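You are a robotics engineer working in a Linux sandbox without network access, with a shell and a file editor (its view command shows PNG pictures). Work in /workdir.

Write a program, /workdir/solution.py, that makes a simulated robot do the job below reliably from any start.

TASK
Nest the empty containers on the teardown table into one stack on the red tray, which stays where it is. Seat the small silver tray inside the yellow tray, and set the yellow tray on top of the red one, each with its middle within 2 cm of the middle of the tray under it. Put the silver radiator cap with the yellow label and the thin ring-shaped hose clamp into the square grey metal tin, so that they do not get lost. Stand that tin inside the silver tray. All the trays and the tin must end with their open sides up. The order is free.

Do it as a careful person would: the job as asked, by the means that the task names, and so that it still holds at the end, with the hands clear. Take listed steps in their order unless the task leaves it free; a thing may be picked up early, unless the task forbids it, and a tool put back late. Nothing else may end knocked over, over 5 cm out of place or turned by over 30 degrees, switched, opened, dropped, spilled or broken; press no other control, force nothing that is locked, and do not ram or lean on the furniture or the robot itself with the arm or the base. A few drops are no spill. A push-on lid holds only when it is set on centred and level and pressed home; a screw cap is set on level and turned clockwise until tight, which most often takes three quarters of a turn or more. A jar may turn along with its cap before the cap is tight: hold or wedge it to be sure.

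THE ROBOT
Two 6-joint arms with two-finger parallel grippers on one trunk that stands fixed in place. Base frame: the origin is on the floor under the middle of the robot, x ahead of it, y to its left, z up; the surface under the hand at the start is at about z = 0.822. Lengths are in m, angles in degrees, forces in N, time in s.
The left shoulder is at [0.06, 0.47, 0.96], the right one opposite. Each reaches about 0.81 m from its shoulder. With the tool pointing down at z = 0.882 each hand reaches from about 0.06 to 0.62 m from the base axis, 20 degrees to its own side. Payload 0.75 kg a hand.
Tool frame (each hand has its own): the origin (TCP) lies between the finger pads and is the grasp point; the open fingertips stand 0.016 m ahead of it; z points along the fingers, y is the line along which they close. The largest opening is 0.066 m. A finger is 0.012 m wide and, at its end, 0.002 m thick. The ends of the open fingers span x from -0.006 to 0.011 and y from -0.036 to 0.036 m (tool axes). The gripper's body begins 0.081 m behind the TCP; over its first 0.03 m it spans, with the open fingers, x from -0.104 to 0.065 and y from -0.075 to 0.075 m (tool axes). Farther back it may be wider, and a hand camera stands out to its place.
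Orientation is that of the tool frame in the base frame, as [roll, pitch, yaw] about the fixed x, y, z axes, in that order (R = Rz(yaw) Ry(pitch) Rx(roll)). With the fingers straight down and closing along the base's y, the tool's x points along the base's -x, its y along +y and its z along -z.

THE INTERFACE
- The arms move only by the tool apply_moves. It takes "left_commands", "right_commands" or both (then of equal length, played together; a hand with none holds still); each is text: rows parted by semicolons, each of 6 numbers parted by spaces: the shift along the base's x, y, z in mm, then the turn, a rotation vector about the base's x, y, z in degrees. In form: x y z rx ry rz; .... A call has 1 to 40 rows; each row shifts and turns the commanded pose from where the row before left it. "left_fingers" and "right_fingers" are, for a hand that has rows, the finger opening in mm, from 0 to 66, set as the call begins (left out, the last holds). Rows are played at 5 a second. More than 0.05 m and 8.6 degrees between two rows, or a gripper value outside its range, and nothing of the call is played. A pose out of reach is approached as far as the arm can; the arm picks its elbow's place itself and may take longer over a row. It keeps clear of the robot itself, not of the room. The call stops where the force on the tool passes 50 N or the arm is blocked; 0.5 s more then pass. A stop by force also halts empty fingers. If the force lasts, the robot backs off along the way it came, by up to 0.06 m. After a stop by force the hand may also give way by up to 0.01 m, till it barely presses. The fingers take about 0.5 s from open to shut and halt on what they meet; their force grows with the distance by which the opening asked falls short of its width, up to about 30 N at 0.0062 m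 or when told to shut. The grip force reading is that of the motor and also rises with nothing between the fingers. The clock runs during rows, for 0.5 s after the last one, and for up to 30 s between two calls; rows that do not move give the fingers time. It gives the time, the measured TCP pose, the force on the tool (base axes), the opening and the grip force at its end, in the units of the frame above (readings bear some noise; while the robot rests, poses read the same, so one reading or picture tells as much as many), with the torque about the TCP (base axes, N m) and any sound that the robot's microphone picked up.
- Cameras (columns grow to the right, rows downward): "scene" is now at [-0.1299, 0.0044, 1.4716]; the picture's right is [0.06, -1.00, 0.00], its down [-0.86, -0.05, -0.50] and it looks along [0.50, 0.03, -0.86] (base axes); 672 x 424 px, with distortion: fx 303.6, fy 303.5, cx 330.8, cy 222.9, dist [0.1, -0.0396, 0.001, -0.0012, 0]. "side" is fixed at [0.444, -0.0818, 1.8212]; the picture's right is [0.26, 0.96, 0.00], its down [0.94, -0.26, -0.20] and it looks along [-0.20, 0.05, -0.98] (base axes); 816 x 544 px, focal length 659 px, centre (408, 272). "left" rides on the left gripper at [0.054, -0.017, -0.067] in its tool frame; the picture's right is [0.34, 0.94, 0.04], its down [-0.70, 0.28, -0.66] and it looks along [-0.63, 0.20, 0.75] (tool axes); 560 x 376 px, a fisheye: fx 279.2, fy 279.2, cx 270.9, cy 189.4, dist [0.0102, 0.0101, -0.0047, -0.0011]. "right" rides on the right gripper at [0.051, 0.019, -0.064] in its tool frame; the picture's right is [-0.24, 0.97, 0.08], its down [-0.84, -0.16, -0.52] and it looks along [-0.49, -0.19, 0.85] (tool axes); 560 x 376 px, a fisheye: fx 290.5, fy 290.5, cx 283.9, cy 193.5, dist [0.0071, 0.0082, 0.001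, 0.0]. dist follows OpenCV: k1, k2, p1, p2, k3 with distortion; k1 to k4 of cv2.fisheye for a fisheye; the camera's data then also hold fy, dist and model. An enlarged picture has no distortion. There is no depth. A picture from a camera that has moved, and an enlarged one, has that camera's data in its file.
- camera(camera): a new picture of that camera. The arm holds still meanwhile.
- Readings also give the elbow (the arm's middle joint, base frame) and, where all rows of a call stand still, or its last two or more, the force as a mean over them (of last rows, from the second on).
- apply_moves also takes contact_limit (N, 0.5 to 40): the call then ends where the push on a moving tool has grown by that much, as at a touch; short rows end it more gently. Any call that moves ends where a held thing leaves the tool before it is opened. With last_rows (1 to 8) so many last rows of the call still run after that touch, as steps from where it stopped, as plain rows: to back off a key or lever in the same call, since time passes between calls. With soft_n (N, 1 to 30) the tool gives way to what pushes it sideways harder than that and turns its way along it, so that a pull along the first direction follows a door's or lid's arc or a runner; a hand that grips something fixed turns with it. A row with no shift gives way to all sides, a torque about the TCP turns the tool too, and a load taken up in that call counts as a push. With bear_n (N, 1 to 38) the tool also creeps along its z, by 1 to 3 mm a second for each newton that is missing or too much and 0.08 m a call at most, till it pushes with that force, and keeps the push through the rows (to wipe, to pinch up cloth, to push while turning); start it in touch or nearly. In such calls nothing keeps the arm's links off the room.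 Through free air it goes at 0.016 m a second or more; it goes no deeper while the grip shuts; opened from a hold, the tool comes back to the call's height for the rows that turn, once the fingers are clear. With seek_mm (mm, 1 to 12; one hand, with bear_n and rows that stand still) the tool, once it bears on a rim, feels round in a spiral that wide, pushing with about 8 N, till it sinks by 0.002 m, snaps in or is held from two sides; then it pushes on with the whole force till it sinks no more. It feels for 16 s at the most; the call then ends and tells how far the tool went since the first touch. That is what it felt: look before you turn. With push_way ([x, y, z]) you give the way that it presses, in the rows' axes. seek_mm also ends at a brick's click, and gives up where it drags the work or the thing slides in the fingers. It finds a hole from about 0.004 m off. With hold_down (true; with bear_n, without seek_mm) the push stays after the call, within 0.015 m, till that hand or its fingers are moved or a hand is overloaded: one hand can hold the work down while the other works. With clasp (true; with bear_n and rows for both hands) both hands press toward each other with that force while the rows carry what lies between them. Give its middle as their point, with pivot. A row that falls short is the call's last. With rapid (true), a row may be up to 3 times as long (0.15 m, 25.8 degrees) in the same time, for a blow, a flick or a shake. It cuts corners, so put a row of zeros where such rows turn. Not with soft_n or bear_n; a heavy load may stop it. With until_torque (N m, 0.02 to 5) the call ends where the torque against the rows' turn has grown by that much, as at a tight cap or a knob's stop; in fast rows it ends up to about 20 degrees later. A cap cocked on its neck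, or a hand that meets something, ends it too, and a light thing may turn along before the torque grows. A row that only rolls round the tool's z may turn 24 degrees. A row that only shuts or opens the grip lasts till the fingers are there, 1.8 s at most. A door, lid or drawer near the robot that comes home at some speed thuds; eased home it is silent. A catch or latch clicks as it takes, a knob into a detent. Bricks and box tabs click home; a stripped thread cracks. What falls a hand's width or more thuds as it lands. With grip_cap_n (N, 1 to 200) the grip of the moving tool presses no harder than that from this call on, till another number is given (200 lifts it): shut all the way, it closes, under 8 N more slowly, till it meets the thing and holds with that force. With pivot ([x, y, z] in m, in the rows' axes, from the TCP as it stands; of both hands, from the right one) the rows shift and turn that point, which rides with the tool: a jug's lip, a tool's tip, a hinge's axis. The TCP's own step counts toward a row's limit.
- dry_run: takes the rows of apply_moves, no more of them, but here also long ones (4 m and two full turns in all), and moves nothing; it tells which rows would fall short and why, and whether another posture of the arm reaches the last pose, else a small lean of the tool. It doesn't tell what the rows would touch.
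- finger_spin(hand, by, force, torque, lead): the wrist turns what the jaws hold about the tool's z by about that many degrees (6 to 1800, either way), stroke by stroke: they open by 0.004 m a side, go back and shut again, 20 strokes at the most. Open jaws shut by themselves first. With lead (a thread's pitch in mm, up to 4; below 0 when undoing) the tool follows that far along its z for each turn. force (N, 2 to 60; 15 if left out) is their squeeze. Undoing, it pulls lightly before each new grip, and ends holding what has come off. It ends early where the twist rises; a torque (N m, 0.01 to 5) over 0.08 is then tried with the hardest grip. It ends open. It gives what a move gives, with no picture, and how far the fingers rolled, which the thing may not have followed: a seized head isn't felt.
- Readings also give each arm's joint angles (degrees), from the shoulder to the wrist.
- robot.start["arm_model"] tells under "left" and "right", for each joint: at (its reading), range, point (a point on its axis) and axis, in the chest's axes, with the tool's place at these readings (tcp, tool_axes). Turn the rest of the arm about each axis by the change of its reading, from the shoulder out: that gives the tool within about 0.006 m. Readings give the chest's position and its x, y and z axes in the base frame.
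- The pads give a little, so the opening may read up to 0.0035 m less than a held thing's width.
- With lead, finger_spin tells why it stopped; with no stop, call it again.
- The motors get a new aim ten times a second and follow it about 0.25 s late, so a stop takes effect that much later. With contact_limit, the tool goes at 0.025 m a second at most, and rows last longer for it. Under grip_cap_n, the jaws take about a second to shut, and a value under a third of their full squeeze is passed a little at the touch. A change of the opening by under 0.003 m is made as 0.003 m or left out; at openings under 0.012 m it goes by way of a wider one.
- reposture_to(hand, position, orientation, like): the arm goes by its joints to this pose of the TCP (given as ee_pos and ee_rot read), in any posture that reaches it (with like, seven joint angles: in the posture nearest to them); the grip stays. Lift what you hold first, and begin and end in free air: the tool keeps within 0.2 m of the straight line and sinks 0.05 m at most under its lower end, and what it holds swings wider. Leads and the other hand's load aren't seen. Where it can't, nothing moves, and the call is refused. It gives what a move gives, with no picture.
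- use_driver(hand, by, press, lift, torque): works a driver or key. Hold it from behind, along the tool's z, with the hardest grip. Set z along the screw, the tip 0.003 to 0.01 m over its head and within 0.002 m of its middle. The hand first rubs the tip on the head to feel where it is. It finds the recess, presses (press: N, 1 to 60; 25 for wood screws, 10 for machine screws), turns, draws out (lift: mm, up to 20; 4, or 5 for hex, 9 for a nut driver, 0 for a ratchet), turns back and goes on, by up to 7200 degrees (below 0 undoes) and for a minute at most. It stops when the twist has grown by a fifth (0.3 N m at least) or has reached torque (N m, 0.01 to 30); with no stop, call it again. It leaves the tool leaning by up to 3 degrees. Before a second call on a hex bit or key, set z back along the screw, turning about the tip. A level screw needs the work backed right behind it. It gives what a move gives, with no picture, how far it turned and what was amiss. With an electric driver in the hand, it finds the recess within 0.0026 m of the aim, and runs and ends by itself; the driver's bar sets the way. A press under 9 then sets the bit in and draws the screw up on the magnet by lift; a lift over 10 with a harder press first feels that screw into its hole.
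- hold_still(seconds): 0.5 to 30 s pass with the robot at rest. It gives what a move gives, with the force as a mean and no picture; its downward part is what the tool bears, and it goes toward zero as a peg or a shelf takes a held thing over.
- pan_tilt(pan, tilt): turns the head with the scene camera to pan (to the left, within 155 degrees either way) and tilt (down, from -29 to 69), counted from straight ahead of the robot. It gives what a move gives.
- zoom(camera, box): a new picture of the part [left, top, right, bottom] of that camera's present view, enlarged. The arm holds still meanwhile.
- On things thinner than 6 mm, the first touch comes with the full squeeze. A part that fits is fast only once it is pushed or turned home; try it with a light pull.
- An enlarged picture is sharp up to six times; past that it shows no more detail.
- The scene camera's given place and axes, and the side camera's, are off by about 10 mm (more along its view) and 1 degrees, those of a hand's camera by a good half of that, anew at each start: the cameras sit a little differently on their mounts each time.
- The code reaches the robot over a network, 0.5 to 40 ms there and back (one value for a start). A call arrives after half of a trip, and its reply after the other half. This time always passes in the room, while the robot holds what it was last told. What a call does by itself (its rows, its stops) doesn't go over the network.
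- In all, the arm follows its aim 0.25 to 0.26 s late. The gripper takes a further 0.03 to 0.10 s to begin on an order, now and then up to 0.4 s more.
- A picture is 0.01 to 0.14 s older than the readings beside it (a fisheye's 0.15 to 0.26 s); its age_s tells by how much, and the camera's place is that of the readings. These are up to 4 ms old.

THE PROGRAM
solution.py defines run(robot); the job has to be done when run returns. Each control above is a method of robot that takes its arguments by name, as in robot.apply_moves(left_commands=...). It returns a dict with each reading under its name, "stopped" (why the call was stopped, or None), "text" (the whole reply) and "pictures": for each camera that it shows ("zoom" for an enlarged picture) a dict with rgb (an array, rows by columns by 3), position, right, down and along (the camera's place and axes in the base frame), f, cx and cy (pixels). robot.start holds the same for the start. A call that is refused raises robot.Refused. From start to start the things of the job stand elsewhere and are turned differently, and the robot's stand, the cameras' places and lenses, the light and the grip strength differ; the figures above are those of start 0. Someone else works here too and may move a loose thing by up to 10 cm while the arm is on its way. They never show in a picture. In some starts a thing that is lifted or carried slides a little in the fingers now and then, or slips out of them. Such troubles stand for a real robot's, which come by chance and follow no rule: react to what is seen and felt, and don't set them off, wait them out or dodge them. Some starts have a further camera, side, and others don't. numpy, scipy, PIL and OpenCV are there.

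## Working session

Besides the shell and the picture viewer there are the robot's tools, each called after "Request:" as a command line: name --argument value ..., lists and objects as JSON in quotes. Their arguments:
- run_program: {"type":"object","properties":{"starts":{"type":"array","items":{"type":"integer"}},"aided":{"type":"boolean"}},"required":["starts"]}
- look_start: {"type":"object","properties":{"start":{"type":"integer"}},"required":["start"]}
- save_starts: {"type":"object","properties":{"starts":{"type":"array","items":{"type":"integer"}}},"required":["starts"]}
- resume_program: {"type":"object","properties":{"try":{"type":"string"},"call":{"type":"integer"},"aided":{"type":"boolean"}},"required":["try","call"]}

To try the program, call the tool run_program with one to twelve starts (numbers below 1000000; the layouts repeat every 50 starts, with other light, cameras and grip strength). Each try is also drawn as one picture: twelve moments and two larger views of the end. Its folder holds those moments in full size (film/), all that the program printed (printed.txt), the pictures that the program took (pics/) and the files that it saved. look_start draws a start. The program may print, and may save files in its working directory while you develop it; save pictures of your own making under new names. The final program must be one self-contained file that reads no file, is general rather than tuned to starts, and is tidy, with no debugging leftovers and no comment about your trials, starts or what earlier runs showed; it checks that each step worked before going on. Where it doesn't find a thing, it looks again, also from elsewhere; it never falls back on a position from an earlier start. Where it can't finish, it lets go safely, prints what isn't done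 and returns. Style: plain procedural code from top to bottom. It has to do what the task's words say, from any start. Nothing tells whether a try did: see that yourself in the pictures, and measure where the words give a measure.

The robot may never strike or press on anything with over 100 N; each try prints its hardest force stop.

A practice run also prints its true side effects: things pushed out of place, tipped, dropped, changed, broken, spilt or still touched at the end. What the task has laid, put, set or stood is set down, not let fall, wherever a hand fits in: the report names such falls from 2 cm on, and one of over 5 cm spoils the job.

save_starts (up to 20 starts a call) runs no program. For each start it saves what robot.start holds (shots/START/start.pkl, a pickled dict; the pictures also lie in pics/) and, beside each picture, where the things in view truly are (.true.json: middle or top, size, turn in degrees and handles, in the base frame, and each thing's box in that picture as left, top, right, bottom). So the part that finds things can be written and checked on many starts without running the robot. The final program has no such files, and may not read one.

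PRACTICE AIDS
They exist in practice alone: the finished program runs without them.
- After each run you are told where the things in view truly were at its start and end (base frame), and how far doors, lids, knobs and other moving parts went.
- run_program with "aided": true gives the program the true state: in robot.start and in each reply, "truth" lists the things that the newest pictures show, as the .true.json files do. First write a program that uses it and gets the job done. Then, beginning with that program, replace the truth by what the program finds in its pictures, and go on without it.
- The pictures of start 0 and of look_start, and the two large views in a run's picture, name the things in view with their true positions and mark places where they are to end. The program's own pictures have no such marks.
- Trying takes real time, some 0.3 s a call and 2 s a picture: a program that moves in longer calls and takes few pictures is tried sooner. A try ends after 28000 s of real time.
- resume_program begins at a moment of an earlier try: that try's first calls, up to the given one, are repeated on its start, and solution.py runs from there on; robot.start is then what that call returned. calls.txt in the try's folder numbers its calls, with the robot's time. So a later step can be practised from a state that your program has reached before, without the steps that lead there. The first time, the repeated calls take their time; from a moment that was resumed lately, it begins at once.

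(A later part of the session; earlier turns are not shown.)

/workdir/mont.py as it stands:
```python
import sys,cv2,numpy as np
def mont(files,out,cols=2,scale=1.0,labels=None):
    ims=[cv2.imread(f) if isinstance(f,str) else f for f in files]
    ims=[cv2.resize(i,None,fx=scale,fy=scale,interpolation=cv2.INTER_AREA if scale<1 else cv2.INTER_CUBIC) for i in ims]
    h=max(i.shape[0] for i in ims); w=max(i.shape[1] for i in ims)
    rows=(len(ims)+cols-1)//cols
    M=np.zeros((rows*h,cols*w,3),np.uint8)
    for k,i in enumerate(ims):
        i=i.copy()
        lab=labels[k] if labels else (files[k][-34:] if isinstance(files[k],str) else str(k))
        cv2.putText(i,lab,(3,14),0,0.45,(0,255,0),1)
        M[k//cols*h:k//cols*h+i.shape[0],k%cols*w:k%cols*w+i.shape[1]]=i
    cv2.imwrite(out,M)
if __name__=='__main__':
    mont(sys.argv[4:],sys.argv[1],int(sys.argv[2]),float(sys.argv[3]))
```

View /workdir/v/a.png

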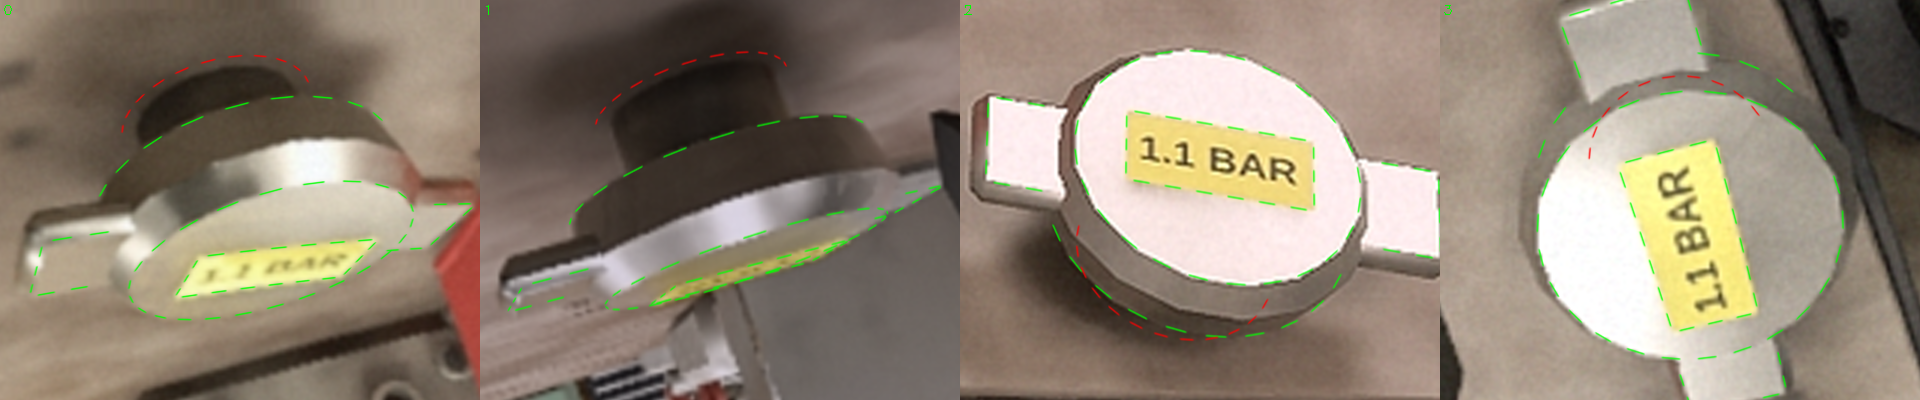

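```bash
cd /workdir && ls -la . src && cat src/a_geometry.py src/b_shapes.py
```

```text
.:
total 446480
drwxr-xr-x  8 agent agent      4096 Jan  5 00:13 .
drwxr-xr-x 22 root  root       4096 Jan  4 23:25 ..
-rw-r--r--  1 agent agent       822 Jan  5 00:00 an_mv.py
-rw-r--r--  1 agent agent      1006 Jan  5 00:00 an_mv2.py
-rw-r--r--  1 agent agent      2254 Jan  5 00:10 dev.py
-rw-r--r--  1 agent agent      2725 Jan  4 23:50 exp_base.py
-rw-r--r--  1 agent agent      2527 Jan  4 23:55 exp_mv.py
-rw-r--r--  1 agent agent 252868864 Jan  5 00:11 fits_hand.pkl
-rw-r--r--  1 agent agent 204217535 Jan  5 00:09 fits_scene.pkl
-rw-r--r--  1 agent agent      1201 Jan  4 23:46 geo.py
-rw-r--r--  1 agent agent       797 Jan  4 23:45 mont.py
drwxr-xr-x  2 agent agent      4096 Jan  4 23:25 pics
drwxr-xr-x 14 agent agent      4096 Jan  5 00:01 runs
drwxr-xr-x 32 agent agent      4096 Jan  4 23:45 shots
-rw-r--r--  1 agent agent      6866 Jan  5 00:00 solution.py
drwxr-xr-x  2 agent agent      4096 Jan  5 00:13 src
drwxr-xr-x  3 agent agent      4096 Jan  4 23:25 start0
-rw-r--r--  1 agent agent       505 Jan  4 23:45 summ.py
-rw-r--r--  1 agent agent       566 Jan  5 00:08 t1.py
-rw-r--r--  1 agent agent      1295 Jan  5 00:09 t2.py
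-rw-r--r--  1 agent agent       817 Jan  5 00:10 t3.py
-rw-r--r--  1 agent agent       883 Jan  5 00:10 t4.py
-rw-r--r--  1 agent agent      1231 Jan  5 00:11 t5.py
-rw-r--r--  1 agent agent      2003 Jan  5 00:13 t6.py
drwxr-xr-x  2 agent agent      4096 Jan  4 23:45 v

src:
total 32
drwxr-xr-x 2 agent agent 4096 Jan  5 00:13 .
drwxr-xr-x 8 agent agent 4096 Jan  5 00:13 ..
-rw-r--r-- 1 agent agent 2138 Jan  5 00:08 a_geometry.py
-rw-r--r-- 1 agent agent 6089 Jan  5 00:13 b_shapes.py
-rw-r--r-- 1 agent agent 8284 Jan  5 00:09 c_vision.py
import cv2
import numpy as np
from scipy.spatial.transform import Rotation

MM = 0.001
DEG = np.pi / 180
inv = np.linalg.inv
norm = np.linalg.norm


# ---------------------------------------------------------------------------------------------
# Poses are 4 x 4 matrices; most helpers also take stacks of them.
# ---------------------------------------------------------------------------------------------

def frame(position=(0, 0, 0), turn=(0, 0, 0)):
    """The pose with this position and rotation vector."""
    position, turn = np.broadcast_arrays(np.asarray(position, float), np.asarray(turn, float))
    stack = position.shape[:-1]
    pose = np.tile(np.eye(4), stack + (1, 1))
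    pose[..., :3, :3] = Rotation.from_rotvec(turn.reshape(-1, 3).copy()).as_matrix().reshape(stack + (3, 3))
    pose[..., :3, 3] = position
    return pose


def level(x, y, z, yaw):
    """An upright pose."""
    x, y, z, yaw = np.broadcast_arrays(x, y, z, yaw)
    return frame(np.stack([x, y, z], -1), np.stack([0 * yaw, 0 * yaw, yaw], -1))


def turned(pose, vectors):
    return vectors @ np.swapaxes(pose[..., :3, :3], -1, -2)


def placed(pose, points):
    return turned(pose, points) + pose[..., None, :3, 3]


def raised(pose, height):
    return level(0, 0, height, 0) @ pose


def yaw_of(pose):
    return np.arctan2(pose[..., 1, 0], pose[..., 0, 0])


def tilt_of(pose):
    return np.arccos(np.clip(pose[..., 2, 2], -1, 1))


def nudged(pose, step):
    """The pose shifted by step[:3] and turned about its own origin by step[3:], in base axes."""
    step = np.asarray(step, float)
    result = frame(turn=step[..., 3:]) @ pose
    result[..., :3, 3] = pose[..., :3, 3] + step[..., :3]
    return result


def step_between(first, second):
    """The step that nudges the first pose into the second."""
    turn = Rotation.from_matrix(second[:3, :3] @ first[:3, :3].T).as_rotvec()
    return np.r_[second[:3, 3] - first[:3, 3], turn]


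def spread(across, up, tilt, yaw):
    """Standard deviations of a step, from millimetres and degrees."""
    return np.array([across * MM, across * MM, up * MM, tilt * DEG, tilt * DEG, yaw * DEG])


# ---------------------------------------------------------------------------------------------
# Shapes. A thing's origin is the middle of its foot. Its "blocks" (lowest and highest corner)
# fill its body. Its "edges" are short pieces, each of six vectors: the middle, half of the run,
# the normals of the two faces that meet there, a way across the edge, and the mix of red, green
# and blue that grows along that way (all zero where any change counts).
# ---------------------------------------------------------------------------------------------

UP = np.array([0.0, 0.0, 1.0])
ANY = np.zeros(3)
BRIGHT = np.ones(3) / 3
RED = np.array([0.5, -0.5, 0.0])
YELLOW = np.array([0.0, 0.6, -0.6])


def edge(start, end, faces, way, mix, piece=9 * MM):
    count = max(1, round(norm(end - start) / piece))
    half = (end - start) / (2 * count)
    return [[start + (2 * i + 1) * half, half, *faces, way, mix] for i in range(count)]


def rectangle(half_x, half_y, z):
    return np.array([[half_x, half_y, z], [-half_x, half_y, z], [-half_x, -half_y, z], [half_x, -half_y, z]])


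def circle(radius, z):
    angle = np.arange(24) * 15 * DEG
    return np.stack([radius * np.cos(angle), radius * np.sin(angle), np.full(24, z)], 1)


def sides(loop):
    """Start, end and outward normal of each side of an anticlockwise loop."""
    return [(a, b, np.cross(b - a, UP) / norm(b - a)) for a, b in zip(loop, np.roll(loop, -1, 0))]


def brink(loop, flat, mix):
    """Edges between a flat face and its walls; they count only where they are in silhouette."""
    return [e for a, b, out in sides(loop) for e in edge(a, b, (flat, out), -flat - out, mix)]


def uprights(loop, height, mix):
    walls = sides(loop)
    return [e for (a, _, out), (_, _, before) in zip(walls, walls[-1:] + walls)
            for e in edge(a, a + height * UP, (out, before), -out - before, mix)]


def border(loop, mix, piece=9 * MM):
    """Edges round a patch that has more of the mix; they show from anywhere above."""
    return [e for a, b, out in sides(loop) for e in edge(a, b, (UP, -UP), -out, mix, piece)]


def container(length, width, height, wall, colour=None, inset=0.25 * MM, bevel=0.85 * MM, drop=0.25 * MM):
    """An open box: a coloured one shows by its outline, a metal one mainly by its shining rim."""
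    x, y = length / 2, width / 2
    foot = rectangle(x - inset, y - inset, inset)
    if colour is None:
        colour = ANY
        edges = border(rectangle(x - bevel, y - bevel, height - drop), BRIGHT)
        edges += border(rectangle(x - wall + bevel, y - wall + bevel, height - drop), -BRIGHT)
    else:
        edges = brink(rectangle(x - inset, y - inset, height - inset), UP, colour)
    edges += brink(foot, -UP, colour) + uprights(foot, height - 2 * inset, colour)
    blocks = [[[-x, -y, 0], [x, y, wall]],
              [[-x, -y, 0], [wall - x, y, height]], [[x - wall, -y, 0], [x, y, height]],
              [[-x, -y, 0], [x, wall - y, height]], [[-x, y - wall, 0], [x, y, height]]]
    return {"size": np.array([length, width, height]), "wall": wall,
            "edges": np.array(edges), "blocks": np.array(blocks)}


def radiator_cap(rt=20.2, zt=25.0, ze=21.0, xe=32.3, ye=7.3, lx=13.0, ly=6.1, rb=22.3, zb=15.0):
    edges = border(circle(rt * MM, zt * MM), ANY) + border(rectangle(lx * MM, ly * MM, 25.5 * MM), 2 * YELLOW, 4 * MM)
    edges += brink(circle(rb * MM, zb * MM), -UP, ANY)
    edges += [e for e in border(rectangle(xe * MM, ye * MM, ze * MM), ANY, 4.5 * MM) if abs(e[0][0]) > 24 * MM]
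    blocks = np.array([[[-33, -8, 17], [33, 8, 21]], [[-20, -11, 15], [20, 11, 24]],
                       [[-11, -20, 15], [11, 20, 24]], [[-12, -12, 0], [12, 12, 15]]]) * MM
    return {"size": np.array([66, 45, 26]) * MM, "edges": np.array(edges), "blocks": blocks}


def hose_clamp(ro=19.5, ri=18.2, zt=12.0, zb=0.0):
    edges = border(circle(ro * MM, zt * MM), BRIGHT) + border(circle(ri * MM, zt * MM), -BRIGHT)
    edges += brink(circle(ro * MM, zb * MM), -UP, ANY)
    blocks = np.array([[[19, -11, 1], [27, 11, 11]]]) * MM
    return {"size": np.array([47, 39, 12]) * MM, "edges": np.array(edges), "blocks": blocks}


SHAPES = {
    "red tray": container(0.2, 0.14, 0.04, 0.004, RED),
    "yellow tray": container(0.2, 0.14, 0.04, 0.004, YELLOW),
    "silver tray": container(0.13, 0.1, 0.028, 0.004),
    "tin": container(0.08, 0.08, 0.07, 0.004),
    "cap": radiator_cap(),
    "clamp": hose_clamp(),
}

FING = np.array([9.4, 0.6, 0.13, 1.72, 0.203, 0.351, 0.093, 0.423])


def finger_section(opening, back):
    """Corners of the +y finger this far back from its tip: inner +x, outer +x, outer -x, inner -x."""
    a = FING
    front, rear = a[0] * MM + a[4] * back, -a[1] * MM - a[5] * back
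    inner, outer = opening / 2 + a[2] * MM + a[6] * back, opening / 2 + a[3] * MM + a[7] * min(back, 55 * MM)
    return np.array([[x, y, 16 * MM - back] for x, y in ((front, inner), (front, outer), (rear, outer), (rear, inner))])


def hand_blocks(opening):
    blocks = []
    for back in np.arange(0, 0.096, 0.008):
        corners = np.r_[finger_section(opening, back), finger_section(opening, back + 0.008)]
        if back > 0.05:
            corners[:, 0] = np.where(corners[:, 0] > 0, 0.031, corners[:, 0])
        for side in (corners, corners * [1, -1, 1]):
            blocks.append([side.min(0), side.max(0)])
    return np.array(blocks)


def finger_shape(opening):
    """The outline of both fingers' ends, in the tool frame."""
    tip, root = finger_section(opening, 0), finger_section(opening, 0.04)
    faces = [np.cross(root[k] - tip[k], root[(k + 1) % 4] - root[k]) for k in range(4)]
    faces = [face / norm(face) for face in faces]
    edges = []
    for k in range(4):
        edges += edge(tip[k], root[k], (faces[k - 1], faces[k]), -faces[k - 1] - faces[k], -BRIGHT, norm(tip[k] - root[k]) / 10)
        edges += edge(tip[k], tip[(k + 1) % 4], (UP, faces[k]), -UP - faces[k], -BRIGHT, norm(tip[0] - tip[3]) / 5)
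    return {"edges": np.r_[edges, np.array(edges) * [[1, -1, 1]] ** (np.arange(6) < 5)[:, None]], "blocks": np.zeros((0, 2, 3))}
```

```bash
cd /workdir && cat src/c_vision.py dev.py
```

```text
# ---------------------------------------------------------------------------------------------
# Pictures, and fitting shapes to them
# ---------------------------------------------------------------------------------------------

def make_view(picture):
    pose = frame(picture["position"])
    pose[:3, :3] = Rotation.from_matrix(np.transpose([picture[k] for k in ("right", "down", "along")])).as_matrix()
    smooth = cv2.GaussianBlur(picture["rgb"].astype(np.float32), (0, 0), 0.6)
    return {**picture, "pose": pose, "smooth": smooth, "maps": {}}


def project(view, points):
    """The pixels at which points of the base frame show."""
    x, y, z = np.moveaxis((points - view["pose"][:3, 3]) @ view["pose"][:3, :3], -1, 0)
    if view.get("model") == "fisheye":
        radius = np.hypot(x, y) + 1e-9
        angle = np.arctan2(radius, z)
        scale = angle * np.polyval([*view["dist"][::-1], 1], np.minimum(angle, 1.3) ** 2) / radius
    else:
        scale = 1 / np.maximum(z, 1e-3)
        if view.get("model") == "radial":
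            scale = scale * np.polyval([view["dist"][1], view["dist"][0], 1], (x * x + y * y) * scale ** 2)
    return np.stack([view["f"] * x * scale + view["cx"], view.get("fy", view["f"]) * y * scale + view["cy"]], -1)


def in_picture(view, pixels):
    height, width = view["rgb"].shape[:2]
    inside = (pixels > 3).all(-1) & (pixels < [width - 4, height - 4]).all(-1)
    if view.get("model") == "fisheye":
        inside &= norm(pixels - [view["cx"], view["cy"]], axis=-1) < 1.05 * view["f"]
    return inside


def hidden(eye, points, bodies):
    """Which points the bodies (pose, blocks, margin) hide from the eye."""
    result = np.zeros(len(points), bool)
    for pose, blocks, margin in bodies:
        start = placed(inv(pose), points)[:, None]
        way = placed(inv(pose), eye[None]) - start + 1e-12
        low, high = (blocks[:, 0] - margin - start) / way, (blocks[:, 1] + margin - start) / way
        enter, leave = np.minimum(low, high).max(-1), np.maximum(low, high).min(-1)
        result |= ((leave > np.maximum(enter, 0)) & (leave < 1)).any(1)
    return result


def visible_edges(view, shape, pose, bodies=()):
    eye = view["pose"][:3, 3]
    edges = shape["edges"]
    to_eye = placed(inv(pose), eye[None]) - edges[:, 0]
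    edges = edges[(to_eye * edges[:, 2]).sum(1) * (to_eye * edges[:, 3]).sum(1) < 0]
    middles = placed(pose, edges[:, 0])
    covered = hidden(eye, middles, [(pose, shape["blocks"], -0.8 * MM), *bodies])
    return edges[~covered & in_picture(view, project(view, middles))]


def drawn_edges(view, edges, pose):
    """Middle, half run and way across of each edge, in pixels."""
    middle = project(view, placed(pose, edges[:, 0]))
    run = project(view, placed(pose, edges[:, 0] + edges[:, 1])) - middle
    normal = run[..., ::-1] * [1, -1] / (norm(run, axis=-1, keepdims=True) + 1e-9)
    way = project(view, placed(pose, edges[:, 0] + MM * edges[:, 4])) - middle
    return middle, run, np.where((way * normal).sum(-1, keepdims=True) < 0, -normal, normal)


def sample(image, pixels):
    flat = pixels.reshape(len(pixels), -1, 2).astype(np.float32)
    values = cv2.remap(image, flat, None, cv2.INTER_LINEAR, borderMode=cv2.BORDER_REPLICATE)
    return values.reshape(pixels.shape[:-1] + image.shape[2:])


def steps_across(view, edges, pose, reach):
    """Offsets and strengths (0 to 1) of the picture's steps within reach pixels across each edge."""
    middle, run, normal = drawn_edges(view, edges, pose)
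    across = np.arange(-reach - 1, reach + 1.1, 0.5)
    along = np.linspace(-0.85, 0.85, 7)
    pixels = middle[:, None, None] + across[:, None, None] * normal[:, None, None] + along[:, None] * run[:, None, None]
    profile = sample(view["smooth"], pixels).mean(2)
    slope = (profile[:, 2:] - profile[:, :-2]) / (profile.mean((1, 2), keepdims=True) + 20)
    mix = edges[:, None, 5]
    slope = np.where(mix.any(2), np.maximum((slope * mix).sum(2), 0), norm(slope, axis=2) / 3 ** 0.5)
    before, here, after = slope[:, :-2], slope[:, 1:-1], slope[:, 2:]
    peak = (here > before) & (here >= after)
    offsets = across[2:-2] + 0.25 * peak * (after - before) / np.maximum(2 * here - before - after, 1e-9)
    faint = np.maximum(0.035, 0.3 * here.max(1, keepdims=True))
    return middle, normal, offsets, peak * here ** 2 / (here ** 2 + faint ** 2)


def refine(view, shape, pose, expected, doubt, bodies=(), slacks=(4, 2, 1, 0.7)):
    """Draws the pose onto the picture's edges, held to the expected pose within the doubt.

    Returns the pose, how well its edges match (0 to 1) and what the picture tells about the pose
    (an inverse covariance)."""
    for slack in slacks:
        edges = visible_edges(view, shape, pose, bodies)
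        if len(edges) < 8:
            return pose, 0.0, np.zeros((6, 6))
        middle, normal, offsets, strength = steps_across(view, edges, pose, 3 * slack + 1)
        for _ in range(4):
            trials = nudged(pose, np.r_[np.zeros((1, 6)), 1e-5 * np.eye(6)])
            moved = ((project(view, placed(trials, edges[:, 0])) - middle) * normal).sum(-1)
            slopes = (moved[1:] - moved[0]).T / 1e-5
            misses = offsets - moved[0][:, None]
            pull = strength * np.exp(-0.5 * (misses / slack) ** 2)
            miss = np.take_along_axis(misses, pull.argmax(1)[:, None], 1)[:, 0]
            weight = pull.max(1)
            information = slopes.T @ (weight[:, None] * slopes)
            gradient = slopes.T @ (weight * miss) - step_between(expected, pose) / doubt ** 2
            pose = nudged(pose, np.linalg.solve(information + np.diag(doubt ** -2), gradient))
    return pose, weight.mean(), information


def step_maps(view, mix, slack):
    """Nearness (0 to 1) to a step in the mix, one map for each of 16 directions."""
    if (mix, slack) not in view["maps"]:
        image = view["smooth"] @ np.float32(mix if any(mix) else BRIGHT)
        light = cv2.blur(view["smooth"].mean(2), (9, 9)) + 20
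        slope, angle = cv2.cartToPolar(*(cv2.Sobel(image, -1, *order) / (8 * light) for order in ((1, 0), (0, 1))))
        strength = slope ** 2 / (slope ** 2 + 0.05 ** 2)
        disc = cv2.getStructuringElement(cv2.MORPH_ELLIPSE, (2 * slack + 1, 2 * slack + 1))
        maps = [strength * np.maximum(np.cos(angle - np.float32(k * np.pi / 8)), 0) ** 6 for k in range(16)]
        maps = np.array([cv2.GaussianBlur(cv2.dilate(cv2.blur(m, (3, 3)), disc), (0, 0), 0.6 * slack) for m in maps])
        maps[:, [0, -1]] = maps[:, :, [0, -1]] = 0
        view["maps"][mix, slack] = maps if any(mix) else np.maximum(maps, np.roll(maps, 8, 0))
    return view["maps"][mix, slack]


def rough_match(view, edges, pose, trials, slack):
    """How well the edges match at each of the trial poses, which are turned much like the pose."""
    normal = drawn_edges(view, edges, pose)[2]
    direction = np.round(np.arctan2(normal[:, 1], normal[:, 0]) * 8 / np.pi).astype(int) % 16
    pixels = np.round(project(view, placed(trials, edges[:, 0]))).astype(int)
    height, width = view["rgb"].shape[:2]
    columns, rows = pixels[..., 0].clip(0, width - 1), pixels[..., 1].clip(0, height - 1)
    total = 0
    for mix in np.unique(edges[:, 5], axis=0):
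        these = (edges[:, 5] == mix).all(1)
        total += step_maps(view, tuple(mix), slack)[direction[these], rows[:, these], columns[:, these]].sum(1)
    return total / len(edges)


def track(view, shape, expected, doubt, bodies=()):
    """The best fit of the shape within about twice the doubt of the expected pose, as refine gives it."""
    edges = visible_edges(view, shape, expected, bodies)
    if len(edges) < 8:
        return expected, 0.0, np.zeros((6, 6))
    random = np.random.default_rng(0)
    steps = random.normal(size=(4000, 6))
    for slack, jitter in ((5, 0.25), (3, 0.1), (2, 0.04), (2, 0)):
        merit = rough_match(view, edges, expected, nudged(expected, steps * doubt), slack) - 0.003 * (steps ** 2).sum(1)
        best = steps[np.argsort(-merit)[:100]]
        steps = np.repeat(best, 15, 0) + jitter * random.normal(size=(1500, 6))
    starts = [expected, *nudged(expected, best[:60:15] * doubt)]
    return max((refine(view, shape, start, expected, doubt, bodies) for start in starts), key=lambda fit: fit[1])

import glob,pickle,sys,time
for f in sorted(glob.glob('/workdir/src/*.py')): exec(compile(open(f).read(),f,'exec'))
from mont import mont
np.set_printoptions(precision=1,suppress=True,linewidth=200,floatmode='fixed')
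NM={'parts tray':'red tray','sorting tray':'yellow tray','bolt tray':'silver tray','screw tin':'tin','radiator cap':'cap','hose clamp':'clamp'}
MN={v:k for k,v in NM.items()}
def tpose(t):
    P=level(t['centre'][0],t['centre'][1],t['foot_top_z'][0],t['yaw']*DEG)
    if t['tilt']: P[2,3]=t['centre'][2]-t['size'][2]/2
    return P@frame([-0.004,0,0]) if t['name']=='hose clamp' else P
def draw(view,shape,pose,bodies=(),col=(0,255,0),im=None):
    if im is None: im=view['rgb'][...,::-1].copy()
    e=visible_edges(view,shape,pose,bodies)
    if len(e):
        m,r,n=drawn_edges(view,e,pose)
        for a,b in zip(m-0.5*r,m+0.5*r): cv2.line(im,tuple((a*16).astype(int)),tuple((b*16).astype(int)),col,1,cv2.LINE_AA,4)
    return im
def spose(S,h):
    P=frame(S[h+'_ee_pos']); P[:3,:3]=Rotation.from_euler('xyz',S[h+'_ee_rot'],degrees=True).as_matrix(); return P
U=np.r_[[1/MM]*3,[1/DEG]*3]
def calib(make,x,data,prior,slack=1.5,h=1e-4):
    """data: list of [view,pose,expected,doubt,bodies,arg]; one Gauss-Newton step on shared params"""
    A=np.diag(1/np.array(prior)**2); g=np.zeros(len(x)); ms=[]
    for d in data:
        v,P,E,doubt,bodies,arg=d; sh=make(x,arg)
        P,m,_=refine(v,sh,P,E,doubt,bodies,slacks=(2*slack,slack)); d[1]=P; ms.append(m)
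        e=visible_edges(v,sh,P,bodies)
        if len(e)<8 or m<0.3: continue
        idx=[np.argmin(abs(sh['edges']-k).sum((1,2))) for k in e]
        mid,nr,off,st=steps_across(v,e,P,3*slack+1); pull=st*np.exp(-.5*(off/slack)**2); miss=np.take_along_axis(off,pull.argmax(1)[:,None],1)[:,0]; w=pull.max(1)
        Jp=(((project(v,placed(nudged(P,1e-5*np.eye(6)),e[:,0]))-mid)*nr).sum(-1)/1e-5).T
        Js=np.array([((project(v,placed(P,make(x+h*k,arg)['edges'][idx,0]))-mid)*nr).sum(-1)/h for k in np.eye(len(x))]).T
        Hpp=Jp.T@(w[:,None]*Jp)+np.diag(doubt**-2.); Hps=Jp.T@(w[:,None]*Js); gp=Jp.T@(w*miss)-step_between(E,P)/doubt**2
        A+=Js.T@(w[:,None]*Js)-Hps.T@inv(Hpp)@Hps; g+=Js.T@(w*miss)-Hps.T@inv(Hpp)@gp
    return x+np.linalg.solve(A,g),np.array(ms)
```

```bash
cd /workdir && cat exp_base.py exp_mv.py; cat solution.py | tail -90; cat mont.py
```

```text
import numpy as np, pickle, time
from scipy.spatial.transform import Rotation as Rot
np.set_printoptions(precision=4,suppress=True,linewidth=200)
S={}; LOG=[]
def camR(p): return np.array([p['right'],p['down'],p['along']],float).T
def proj(p,X):
    X=(np.atleast_2d(X)-p['position'])@camR(p)
    x=X[:,0]/X[:,2]; y=X[:,1]/X[:,2]
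    if p.get('model')=='radial':
        k1,k2,p1,p2,k3=p['dist']; r2=x*x+y*y; s=1+r2*(k1+r2*(k2+r2*k3)); x,y=x*s,y*s
    return np.stack([p['f']*x+p['cx'],p['f']*y+p['cy']],1)[0]
def pose(h): return np.array(S[h+'_ee_pos']),Rot.from_euler('xyz',S[h+'_ee_rot'],degrees=True)
def go(robot,h,p,R,step=0.025,it=0,tol=0.001,say=True,**k):
    for i in range(it+1):
        p0,R0=pose(h)
        d=np.array(p)-p0; w=(R*R0.inv()).as_rotvec(degrees=True)
        if i and np.linalg.norm(d)<tol and np.linalg.norm(w)<0.7: break
        n=min(39,int(max(np.linalg.norm(d)/step,np.linalg.norm(w)/7))+1)
        row=' '.join('%.3f'%v for v in np.r_[d*1000/n,w/n])
        r=robot.apply_moves(**{h+'_commands':';'.join([row]*n+['0 0 0 0 0 0'])},**k); S.update(r)
        p1,R1=pose(h)
        if say: print('  go',h,i,'d',(d*1000).round(1),'err',((p1-p)*1000).round(1),(R1*R.inv()).as_rotvec(degrees=True).round(1),'F',r[h+'_force'],r[h+'_opening'],r['stopped'],r['text'].split('head pan')[1][22:])
def fingers(robot,h,mm,**k):
    r=robot.apply_moves(**{h+'_commands':'0 0 0 0 0 0;0 0 0 0 0 0',h+'_fingers':mm},**k); S.update(r)
    print('  fingers',h,mm,r[h+'_opening'],r[h+'_grip_force'],r[h+'_force'],r['stopped'])
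def down(yaw,tilt=0): return Rot.from_euler('z',yaw,degrees=True)*Rot.from_euler('y',180-tilt,degrees=True)
def snap(robot,cam,tag,at=None,zoom=6):
    if at is None: r=robot.camera(camera=cam); p=r['pictures'][cam]; S['cam_'+cam]=p
    else:
        c=S['cam_'+cam]; u,v=proj(c,at); H,W=c['rgb'].shape[:2]; w=W/zoom/2; hh=H/zoom/2
        u=np.clip(u,w,W-w); v=np.clip(v,hh,H-hh)
        r=robot.zoom(camera=cam,box=[int(u-w),int(v-hh),int(u+w),int(v+hh)]); p=r['pictures']['zoom']
    for t in r['truth']: S['T'][t['name']]=t
    LOG.append(dict(tag=tag,cam=cam,pic=p,T=dict(S['T']),S={k:v for k,v in S.items() if k.startswith(('left','right'))}))
    return p
def init(robot):
    S.update(robot.start); S['T']={t['name']:t for t in robot.start['truth']}
    if 'side' in robot.start['pictures']: S['cam_side']=robot.start['pictures']['side']
    go(robot,'left',[0.3,0.5,1.12],down(0),say=False); go(robot,'right',[0.3,-0.55,1.12],down(0),say=False)
    robot.pan_tilt(pan=0,tilt=50); snap(robot,'scene','full')
def show(robot,n,tag):
    snap(robot,'scene',tag); t=S['T'][n]; snap(robot,'scene',tag,t['centre'],4); print(tag,n,t['centre'],t['yaw'],'tilt',t['tilt'],t['foot_top_z'])
SH={'left':np.array([0.06,0.47,0.96]),'right':np.array([0.06,-0.47,0.96])}; L1,L2,L3=0.30594,0.3,0.2
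def ik(h,p,R):
    d=p-R.apply([0,0,L3])-SH[h]; r=np.hypot(d[0],d[1]); D=np.linalg.norm(d); e=np.arctan2(d[2],r)
    e1=e+np.arccos(np.clip((L1*L1+D*D-L2*L2)/(2*L1*D),-1,1)); e2=e-np.arccos(np.clip((L2*L2+D*D-L1*L1)/(2*L2*D),-1,1)); a=np.arctan2(d[1],d[0])
    F=Rot.from_euler('ZY',[a,np.pi/2-e2])
    return np.r_[a,e1,e2-e1,(F.inv()*R).as_euler('ZYZ')]
def fk(h,q):
    e2=q[1]+q[2]; r=L1*np.cos(q[1])+L2*np.cos(e2)
    R=Rot.from_euler('ZY',[q[0],np.pi/2-e2])*Rot.from_euler('ZYZ',q[3:])
    return SH[h]+[r*np.cos(q[0]),r*np.sin(q[0]),L1*np.sin(q[1])+L2*np.sin(e2)]+R.apply([0,0,L3]),R
def reach(h,p,R):
    q=np.degrees(ik(h,p,R)); return np.linalg.norm(p-R.apply([0,0,L3])-SH[h])<0.59 and q[4]<118 and abs(q[5])<150 and abs(q[3])<100 and q[1]>12
AIM={}; LAG={h:np.zeros((2,6)) for h in SH}; MV=[]
def mv(robot,h,p,R,step=0.025,it=0,**k):
    p=np.array(p,float)
    if h not in AIM: AIM[h]=pose(h)
    for i in range(it+1):
        p0,R0=pose(h); d=p-p0; w=(R*R0.inv()).as_rotvec()
        if i and np.linalg.norm(d)<0.001 and np.linalg.norm(w)<0.01: break
        n=min(37,int(1.6*max(np.linalg.norm(d)/step,np.linalg.norm(w)/0.11))+3)
        qp=ik(h,p0,R0); q0=qp.copy(); lead=ik(h,*AIM[h])-qp; rows=[]; way=np.zeros(6); run=np.zeros(6)
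        for s in (1-np.cos(np.pi*np.arange(1,n+1)/n))/2:
            q=ik(h,p0+s*d,Rot.from_rotvec(s*w)*R0); st=q-qp; m=abs(st)>0.0007
            run=np.where(m,np.where(np.sign(st)==way,run,0)+abs(st),run)
            way=np.where(m,np.sign(st),way); qp=np.where(m,q,qp)
            lead=np.where(m,np.where(st>0,LAG[h][1],LAG[h][0]),lead)
            a=fk(h,q+lead); dd=a[0]-AIM[h][0]; ww=(a[1]*AIM[h][1].inv()).as_rotvec(degrees=True)
            f=min(1,0.048/(np.linalg.norm(dd)+1e-9),8.4/(np.linalg.norm(ww)+1e-9)); dd*=f; ww*=f
            rows.append(' '.join('%.3f'%v for v in np.r_[dd*1000,ww])); AIM[h]=(AIM[h][0]+dd,Rot.from_rotvec(ww,degrees=True)*AIM[h][1])
        r=robot.apply_moves(**{h+'_commands':';'.join(rows+['0 0 0 0 0 0']*2)},**k); S.update(r)
        p1,R1=pose(h); q1=ik(h,p1,R1); lag=ik(h,*AIM[h])-q1
        moved=run-(q-q1)*way
        for j in range(6):
            if way[j] and (moved[j]>0.004 or lag[j]*way[j]>LAG[h][int(way[j]>0),j]*way[j]): LAG[h][int(way[j]>0),j]=lag[j]
        MV.append(dict(h=h,q0=q0,q1=q1,goal=q,lag=lag,way=way,moved=moved,F=r[h+'_force'],M=r[h+'_ft_torque'],J=r[h+'_joint angles'],i=i,err=p1-p,d=d,stop=r['stopped']))
    for i in range(it+1):
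        p0,R0=pose(h)
        d=np.array(p)-p0; w=(R*R0.inv()).as_rotvec(degrees=True)
        if i and np.linalg.norm(d)<tol and np.linalg.norm(w)<0.7: break
        n=min(39,int(max(np.linalg.norm(d)/step,np.linalg.norm(w)/7))+1)
        row=' '.join('%.3f'%v for v in np.r_[d*1000/n,w/n])
        r=robot.apply_moves(**{h+'_commands':';'.join([row]*n+['0 0 0 0 0 0'])},**k); S.update(r)
        p1,R1=pose(h)
        if say: print('  go',h,i,'d',(d*1000).round(1),'err',((p1-p)*1000).round(1),(R1*R.inv()).as_rotvec(degrees=True).round(1),'F',r[h+'_force'],r[h+'_opening'],r['stopped'],r['text'].split('head pan')[1][22:])
def fingers(robot,h,mm,**k):
    r=robot.apply_moves(**{h+'_commands':'0 0 0 0 0 0;0 0 0 0 0 0',h+'_fingers':mm},**k); S.update(r)
    print('  fingers',h,mm,r[h+'_opening'],r[h+'_grip_force'],r[h+'_force'],r['stopped'])
def down(yaw,tilt=0): return Rot.from_euler('z',yaw,degrees=True)*Rot.from_euler('y',180-tilt,degrees=True)
def snap(robot,cam,tag,at=None,zoom=6):
    if at is None: r=robot.camera(camera=cam); p=r['pictures'][cam]; S['cam_'+cam]=p
    else:
        c=S['cam_'+cam]; u,v=proj(c,at); H,W=c['rgb'].shape[:2]; w=W/zoom/2; hh=H/zoom/2
        u=np.clip(u,w,W-w); v=np.clip(v,hh,H-hh)
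        r=robot.zoom(camera=cam,box=[int(u-w),int(v-hh),int(u+w),int(v+hh)]); p=r['pictures']['zoom']
    for t in r['truth']: S['T'][t['name']]=t
    LOG.append(dict(tag=tag,cam=cam,pic=p,T=dict(S['T']),S={k:v for k,v in S.items() if k.startswith(('left','right'))}))
    return p
def init(robot):
    S.update(robot.start); S['T']={t['name']:t for t in robot.start['truth']}
    if 'side' in robot.start['pictures']: S['cam_side']=robot.start['pictures']['side']
    go(robot,'left',[0.3,0.5,1.12],down(0),say=False); go(robot,'right',[0.3,-0.55,1.12],down(0),say=False)
    robot.pan_tilt(pan=0,tilt=50); snap(robot,'scene','full')
def show(robot,n,tag):
    snap(robot,'scene',tag); t=S['T'][n]; snap(robot,'scene',tag,t['centre'],4); print(tag,n,t['centre'],t['yaw'],'tilt',t['tilt'],t['foot_top_z'])
SH={'left':np.array([0.06,0.47,0.96]),'right':np.array([0.06,-0.47,0.96])}; L1,L2,L3=0.30594,0.3,0.2
def ik(h,p,R):
    d=p-R.apply([0,0,L3])-SH[h]; r=np.hypot(d[0],d[1]); D=np.linalg.norm(d); e=np.arctan2(d[2],r)
    e1=e+np.arccos(np.clip((L1*L1+D*D-L2*L2)/(2*L1*D),-1,1)); e2=e-np.arccos(np.clip((L2*L2+D*D-L1*L1)/(2*L2*D),-1,1)); a=np.arctan2(d[1],d[0])
    F=Rot.from_euler('ZY',[a,np.pi/2-e2])
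    return np.r_[a,e1,e2-e1,(F.inv()*R).as_euler('ZYZ')]
def fk(h,q):
    e2=q[1]+q[2]; r=L1*np.cos(q[1])+L2*np.cos(e2)
    R=Rot.from_euler('ZY',[q[0],np.pi/2-e2])*Rot.from_euler('ZYZ',q[3:])
    return SH[h]+[r*np.cos(q[0]),r*np.sin(q[0]),L1*np.sin(q[1])+L2*np.sin(e2)]+R.apply([0,0,L3]),R
def reach(h,p,R):
    q=np.degrees(ik(h,p,R)); return np.linalg.norm(p-R.apply([0,0,L3])-SH[h])<0.59 and q[4]<118 and abs(q[5])<150 and abs(q[3])<100 and q[1]>12
AIM={}; LAG={h:np.zeros((2,6)) for h in SH}; MV=[]
def mv(robot,h,p,R,step=0.025,it=0,**k):
    p=np.array(p,float)
    if h not in AIM: AIM[h]=pose(h)
    for i in range(it+1):
        p0,R0=pose(h); d=p-p0; w=(R*R0.inv()).as_rotvec()
        if i and np.linalg.norm(d)<0.001 and np.linalg.norm(w)<0.01: break
        n=min(37,int(1.6*max(np.linalg.norm(d)/step,np.linalg.norm(w)/0.11))+3)
        qp=ik(h,p0,R0); q0=qp.copy(); lead=ik(h,*AIM[h])-qp; rows=[]; way=np.zeros(6); run=np.zeros(6)
        for s in (1-np.cos(np.pi*np.arange(1,n+1)/n))/2:
            q=ik(h,p0+s*d,Rot.from_rotvec(s*w)*R0); st=q-qp; m=abs(st)>0.0007
            run=np.where(m,np.where(np.sign(st)==way,run,0)+abs(st),run)
            way=np.where(m,np.sign(st),way); qp=np.where(m,q,qp)
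            lead=np.where(m,np.where(st>0,LAG[h][1],LAG[h][0]),lead)
            a=fk(h,q+lead); dd=a[0]-AIM[h][0]; ww=(a[1]*AIM[h][1].inv()).as_rotvec(degrees=True)
            f=min(1,0.048/(np.linalg.norm(dd)+1e-9),8.4/(np.linalg.norm(ww)+1e-9)); dd*=f; ww*=f
            rows.append(' '.join('%.3f'%v for v in np.r_[dd*1000,ww])); AIM[h]=(AIM[h][0]+dd,Rot.from_rotvec(ww,degrees=True)*AIM[h][1])
        r=robot.apply_moves(**{h+'_commands':';'.join(rows+['0 0 0 0 0 0']*2)},**k); S.update(r)
        p1,R1=pose(h); q1=ik(h,p1,R1); lag=ik(h,*AIM[h])-q1
        moved=run-(q-q1)*way
        for j in range(6):
            if way[j] and (moved[j]>0.004 or lag[j]*way[j]>LAG[h][int(way[j]>0),j]*way[j]): LAG[h][int(way[j]>0),j]=lag[j]
        MV.append(dict(h=h,q0=q0,q1=q1,goal=q,lag=lag,way=way,moved=moved,F=r[h+'_force'],M=r[h+'_ft_torque'],J=r[h+'_joint angles'],i=i,err=p1-p,d=d,stop=r['stopped']))
def jstep(robot,h,dq,n=4,z=2):
    p0,R0=pose(h); q0=ik(h,p0,R0); p,R=fk(h,q0+np.radians(dq))
    row=' '.join('%.3f'%v for v in np.r_[(p-p0)*1000/n,(R*R0.inv()).as_rotvec(degrees=True)/n])
    r=robot.apply_moves(**{h+'_commands':';'.join([row]*n+['0 0 0 0 0 0']*z)}); S.update(r)
    return np.degrees(ik(h,*pose(h))-q0)-dq
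def run(robot):
    np.set_printoptions(precision=2,suppress=True,linewidth=200)
    init(robot); h='right'; T=S['T']; OUT=[]
    for p in ([0.32,-0.33,1.0],[0.42,-0.2,1.0],[0.42,-0.08,1.0]):
        go(robot,h,p,down(0),say=False,it=1)
        for j in range(6):
            e=np.eye(6)[j]; jstep(robot,h,3.5*e)
            res=np.array([jstep(robot,h,a*e) for a in (-4,-0.3,-0.3,-0.3,4,0.3,0.3,0.3,-4)])
            OUT.append((p,j,res))
    # side views of cap and clamp
    for n in ('radiator cap','hose clamp'):
        c=np.array(T[n]['centre']); u=c-SH[h]; a=np.degrees(np.arctan2(u[1],u[0])); u[2]=0; u/=np.linalg.norm(u)
        go(robot,h,c-0.02*u+[0,0,0.12],down(a,48),say=False,it=1); go(robot,h,c-0.02*u+[0,0,0.02],down(a,48),say=False,it=1,step=0.01); snap(robot,h,'side '+n)
        go(robot,h,c-0.02*u+[0,0,0.15],down(a,48),say=False)
    sc=S['cam_scene']; p=np.array([0.25,-0.15,1.1]); v=p-sc['position']; v/=np.linalg.norm(v)
    z=np.cross([0,0,1],v); z/=np.linalg.norm(z); w=np.cross(z,v)
    for op in (66,0):
        for x in (v,w):
            R=Rot.from_matrix(np.array([x,np.cross(z,x),z]).T)
            go(robot,h,p+0.02*z,R,say=False,it=1,right_fingers=op); snap(robot,'scene','finger',p-0.03*z,4)
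    pickle.dump(dict(LOG=LOG,OUT=OUT),open('log.pkl','wb'))
import sys,cv2,numpy as np
def mont(files,out,cols=2,scale=1.0,labels=None):
    ims=[cv2.imread(f) if isinstance(f,str) else f for f in files]
    ims=[cv2.resize(i,None,fx=scale,fy=scale,interpolation=cv2.INTER_AREA if scale<1 else cv2.INTER_CUBIC) for i in ims]
    h=max(i.shape[0] for i in ims); w=max(i.shape[1] for i in ims)
    rows=(len(ims)+cols-1)//cols
    M=np.zeros((rows*h,cols*w,3),np.uint8)
    for k,i in enumerate(ims):
        i=i.copy()
        lab=labels[k] if labels else (files[k][-34:] if isinstance(files[k],str) else str(k))
        cv2.putText(i,lab,(3,14),0,0.45,(0,255,0),1)
        M[k//cols*h:k//cols*h+i.shape[0],k%cols*w:k%cols*w+i.shape[1]]=i
    cv2.imwrite(out,M)
if __name__=='__main__':
    mont(sys.argv[4:],sys.argv[1],int(sys.argv[2]),float(sys.argv[3]))
```

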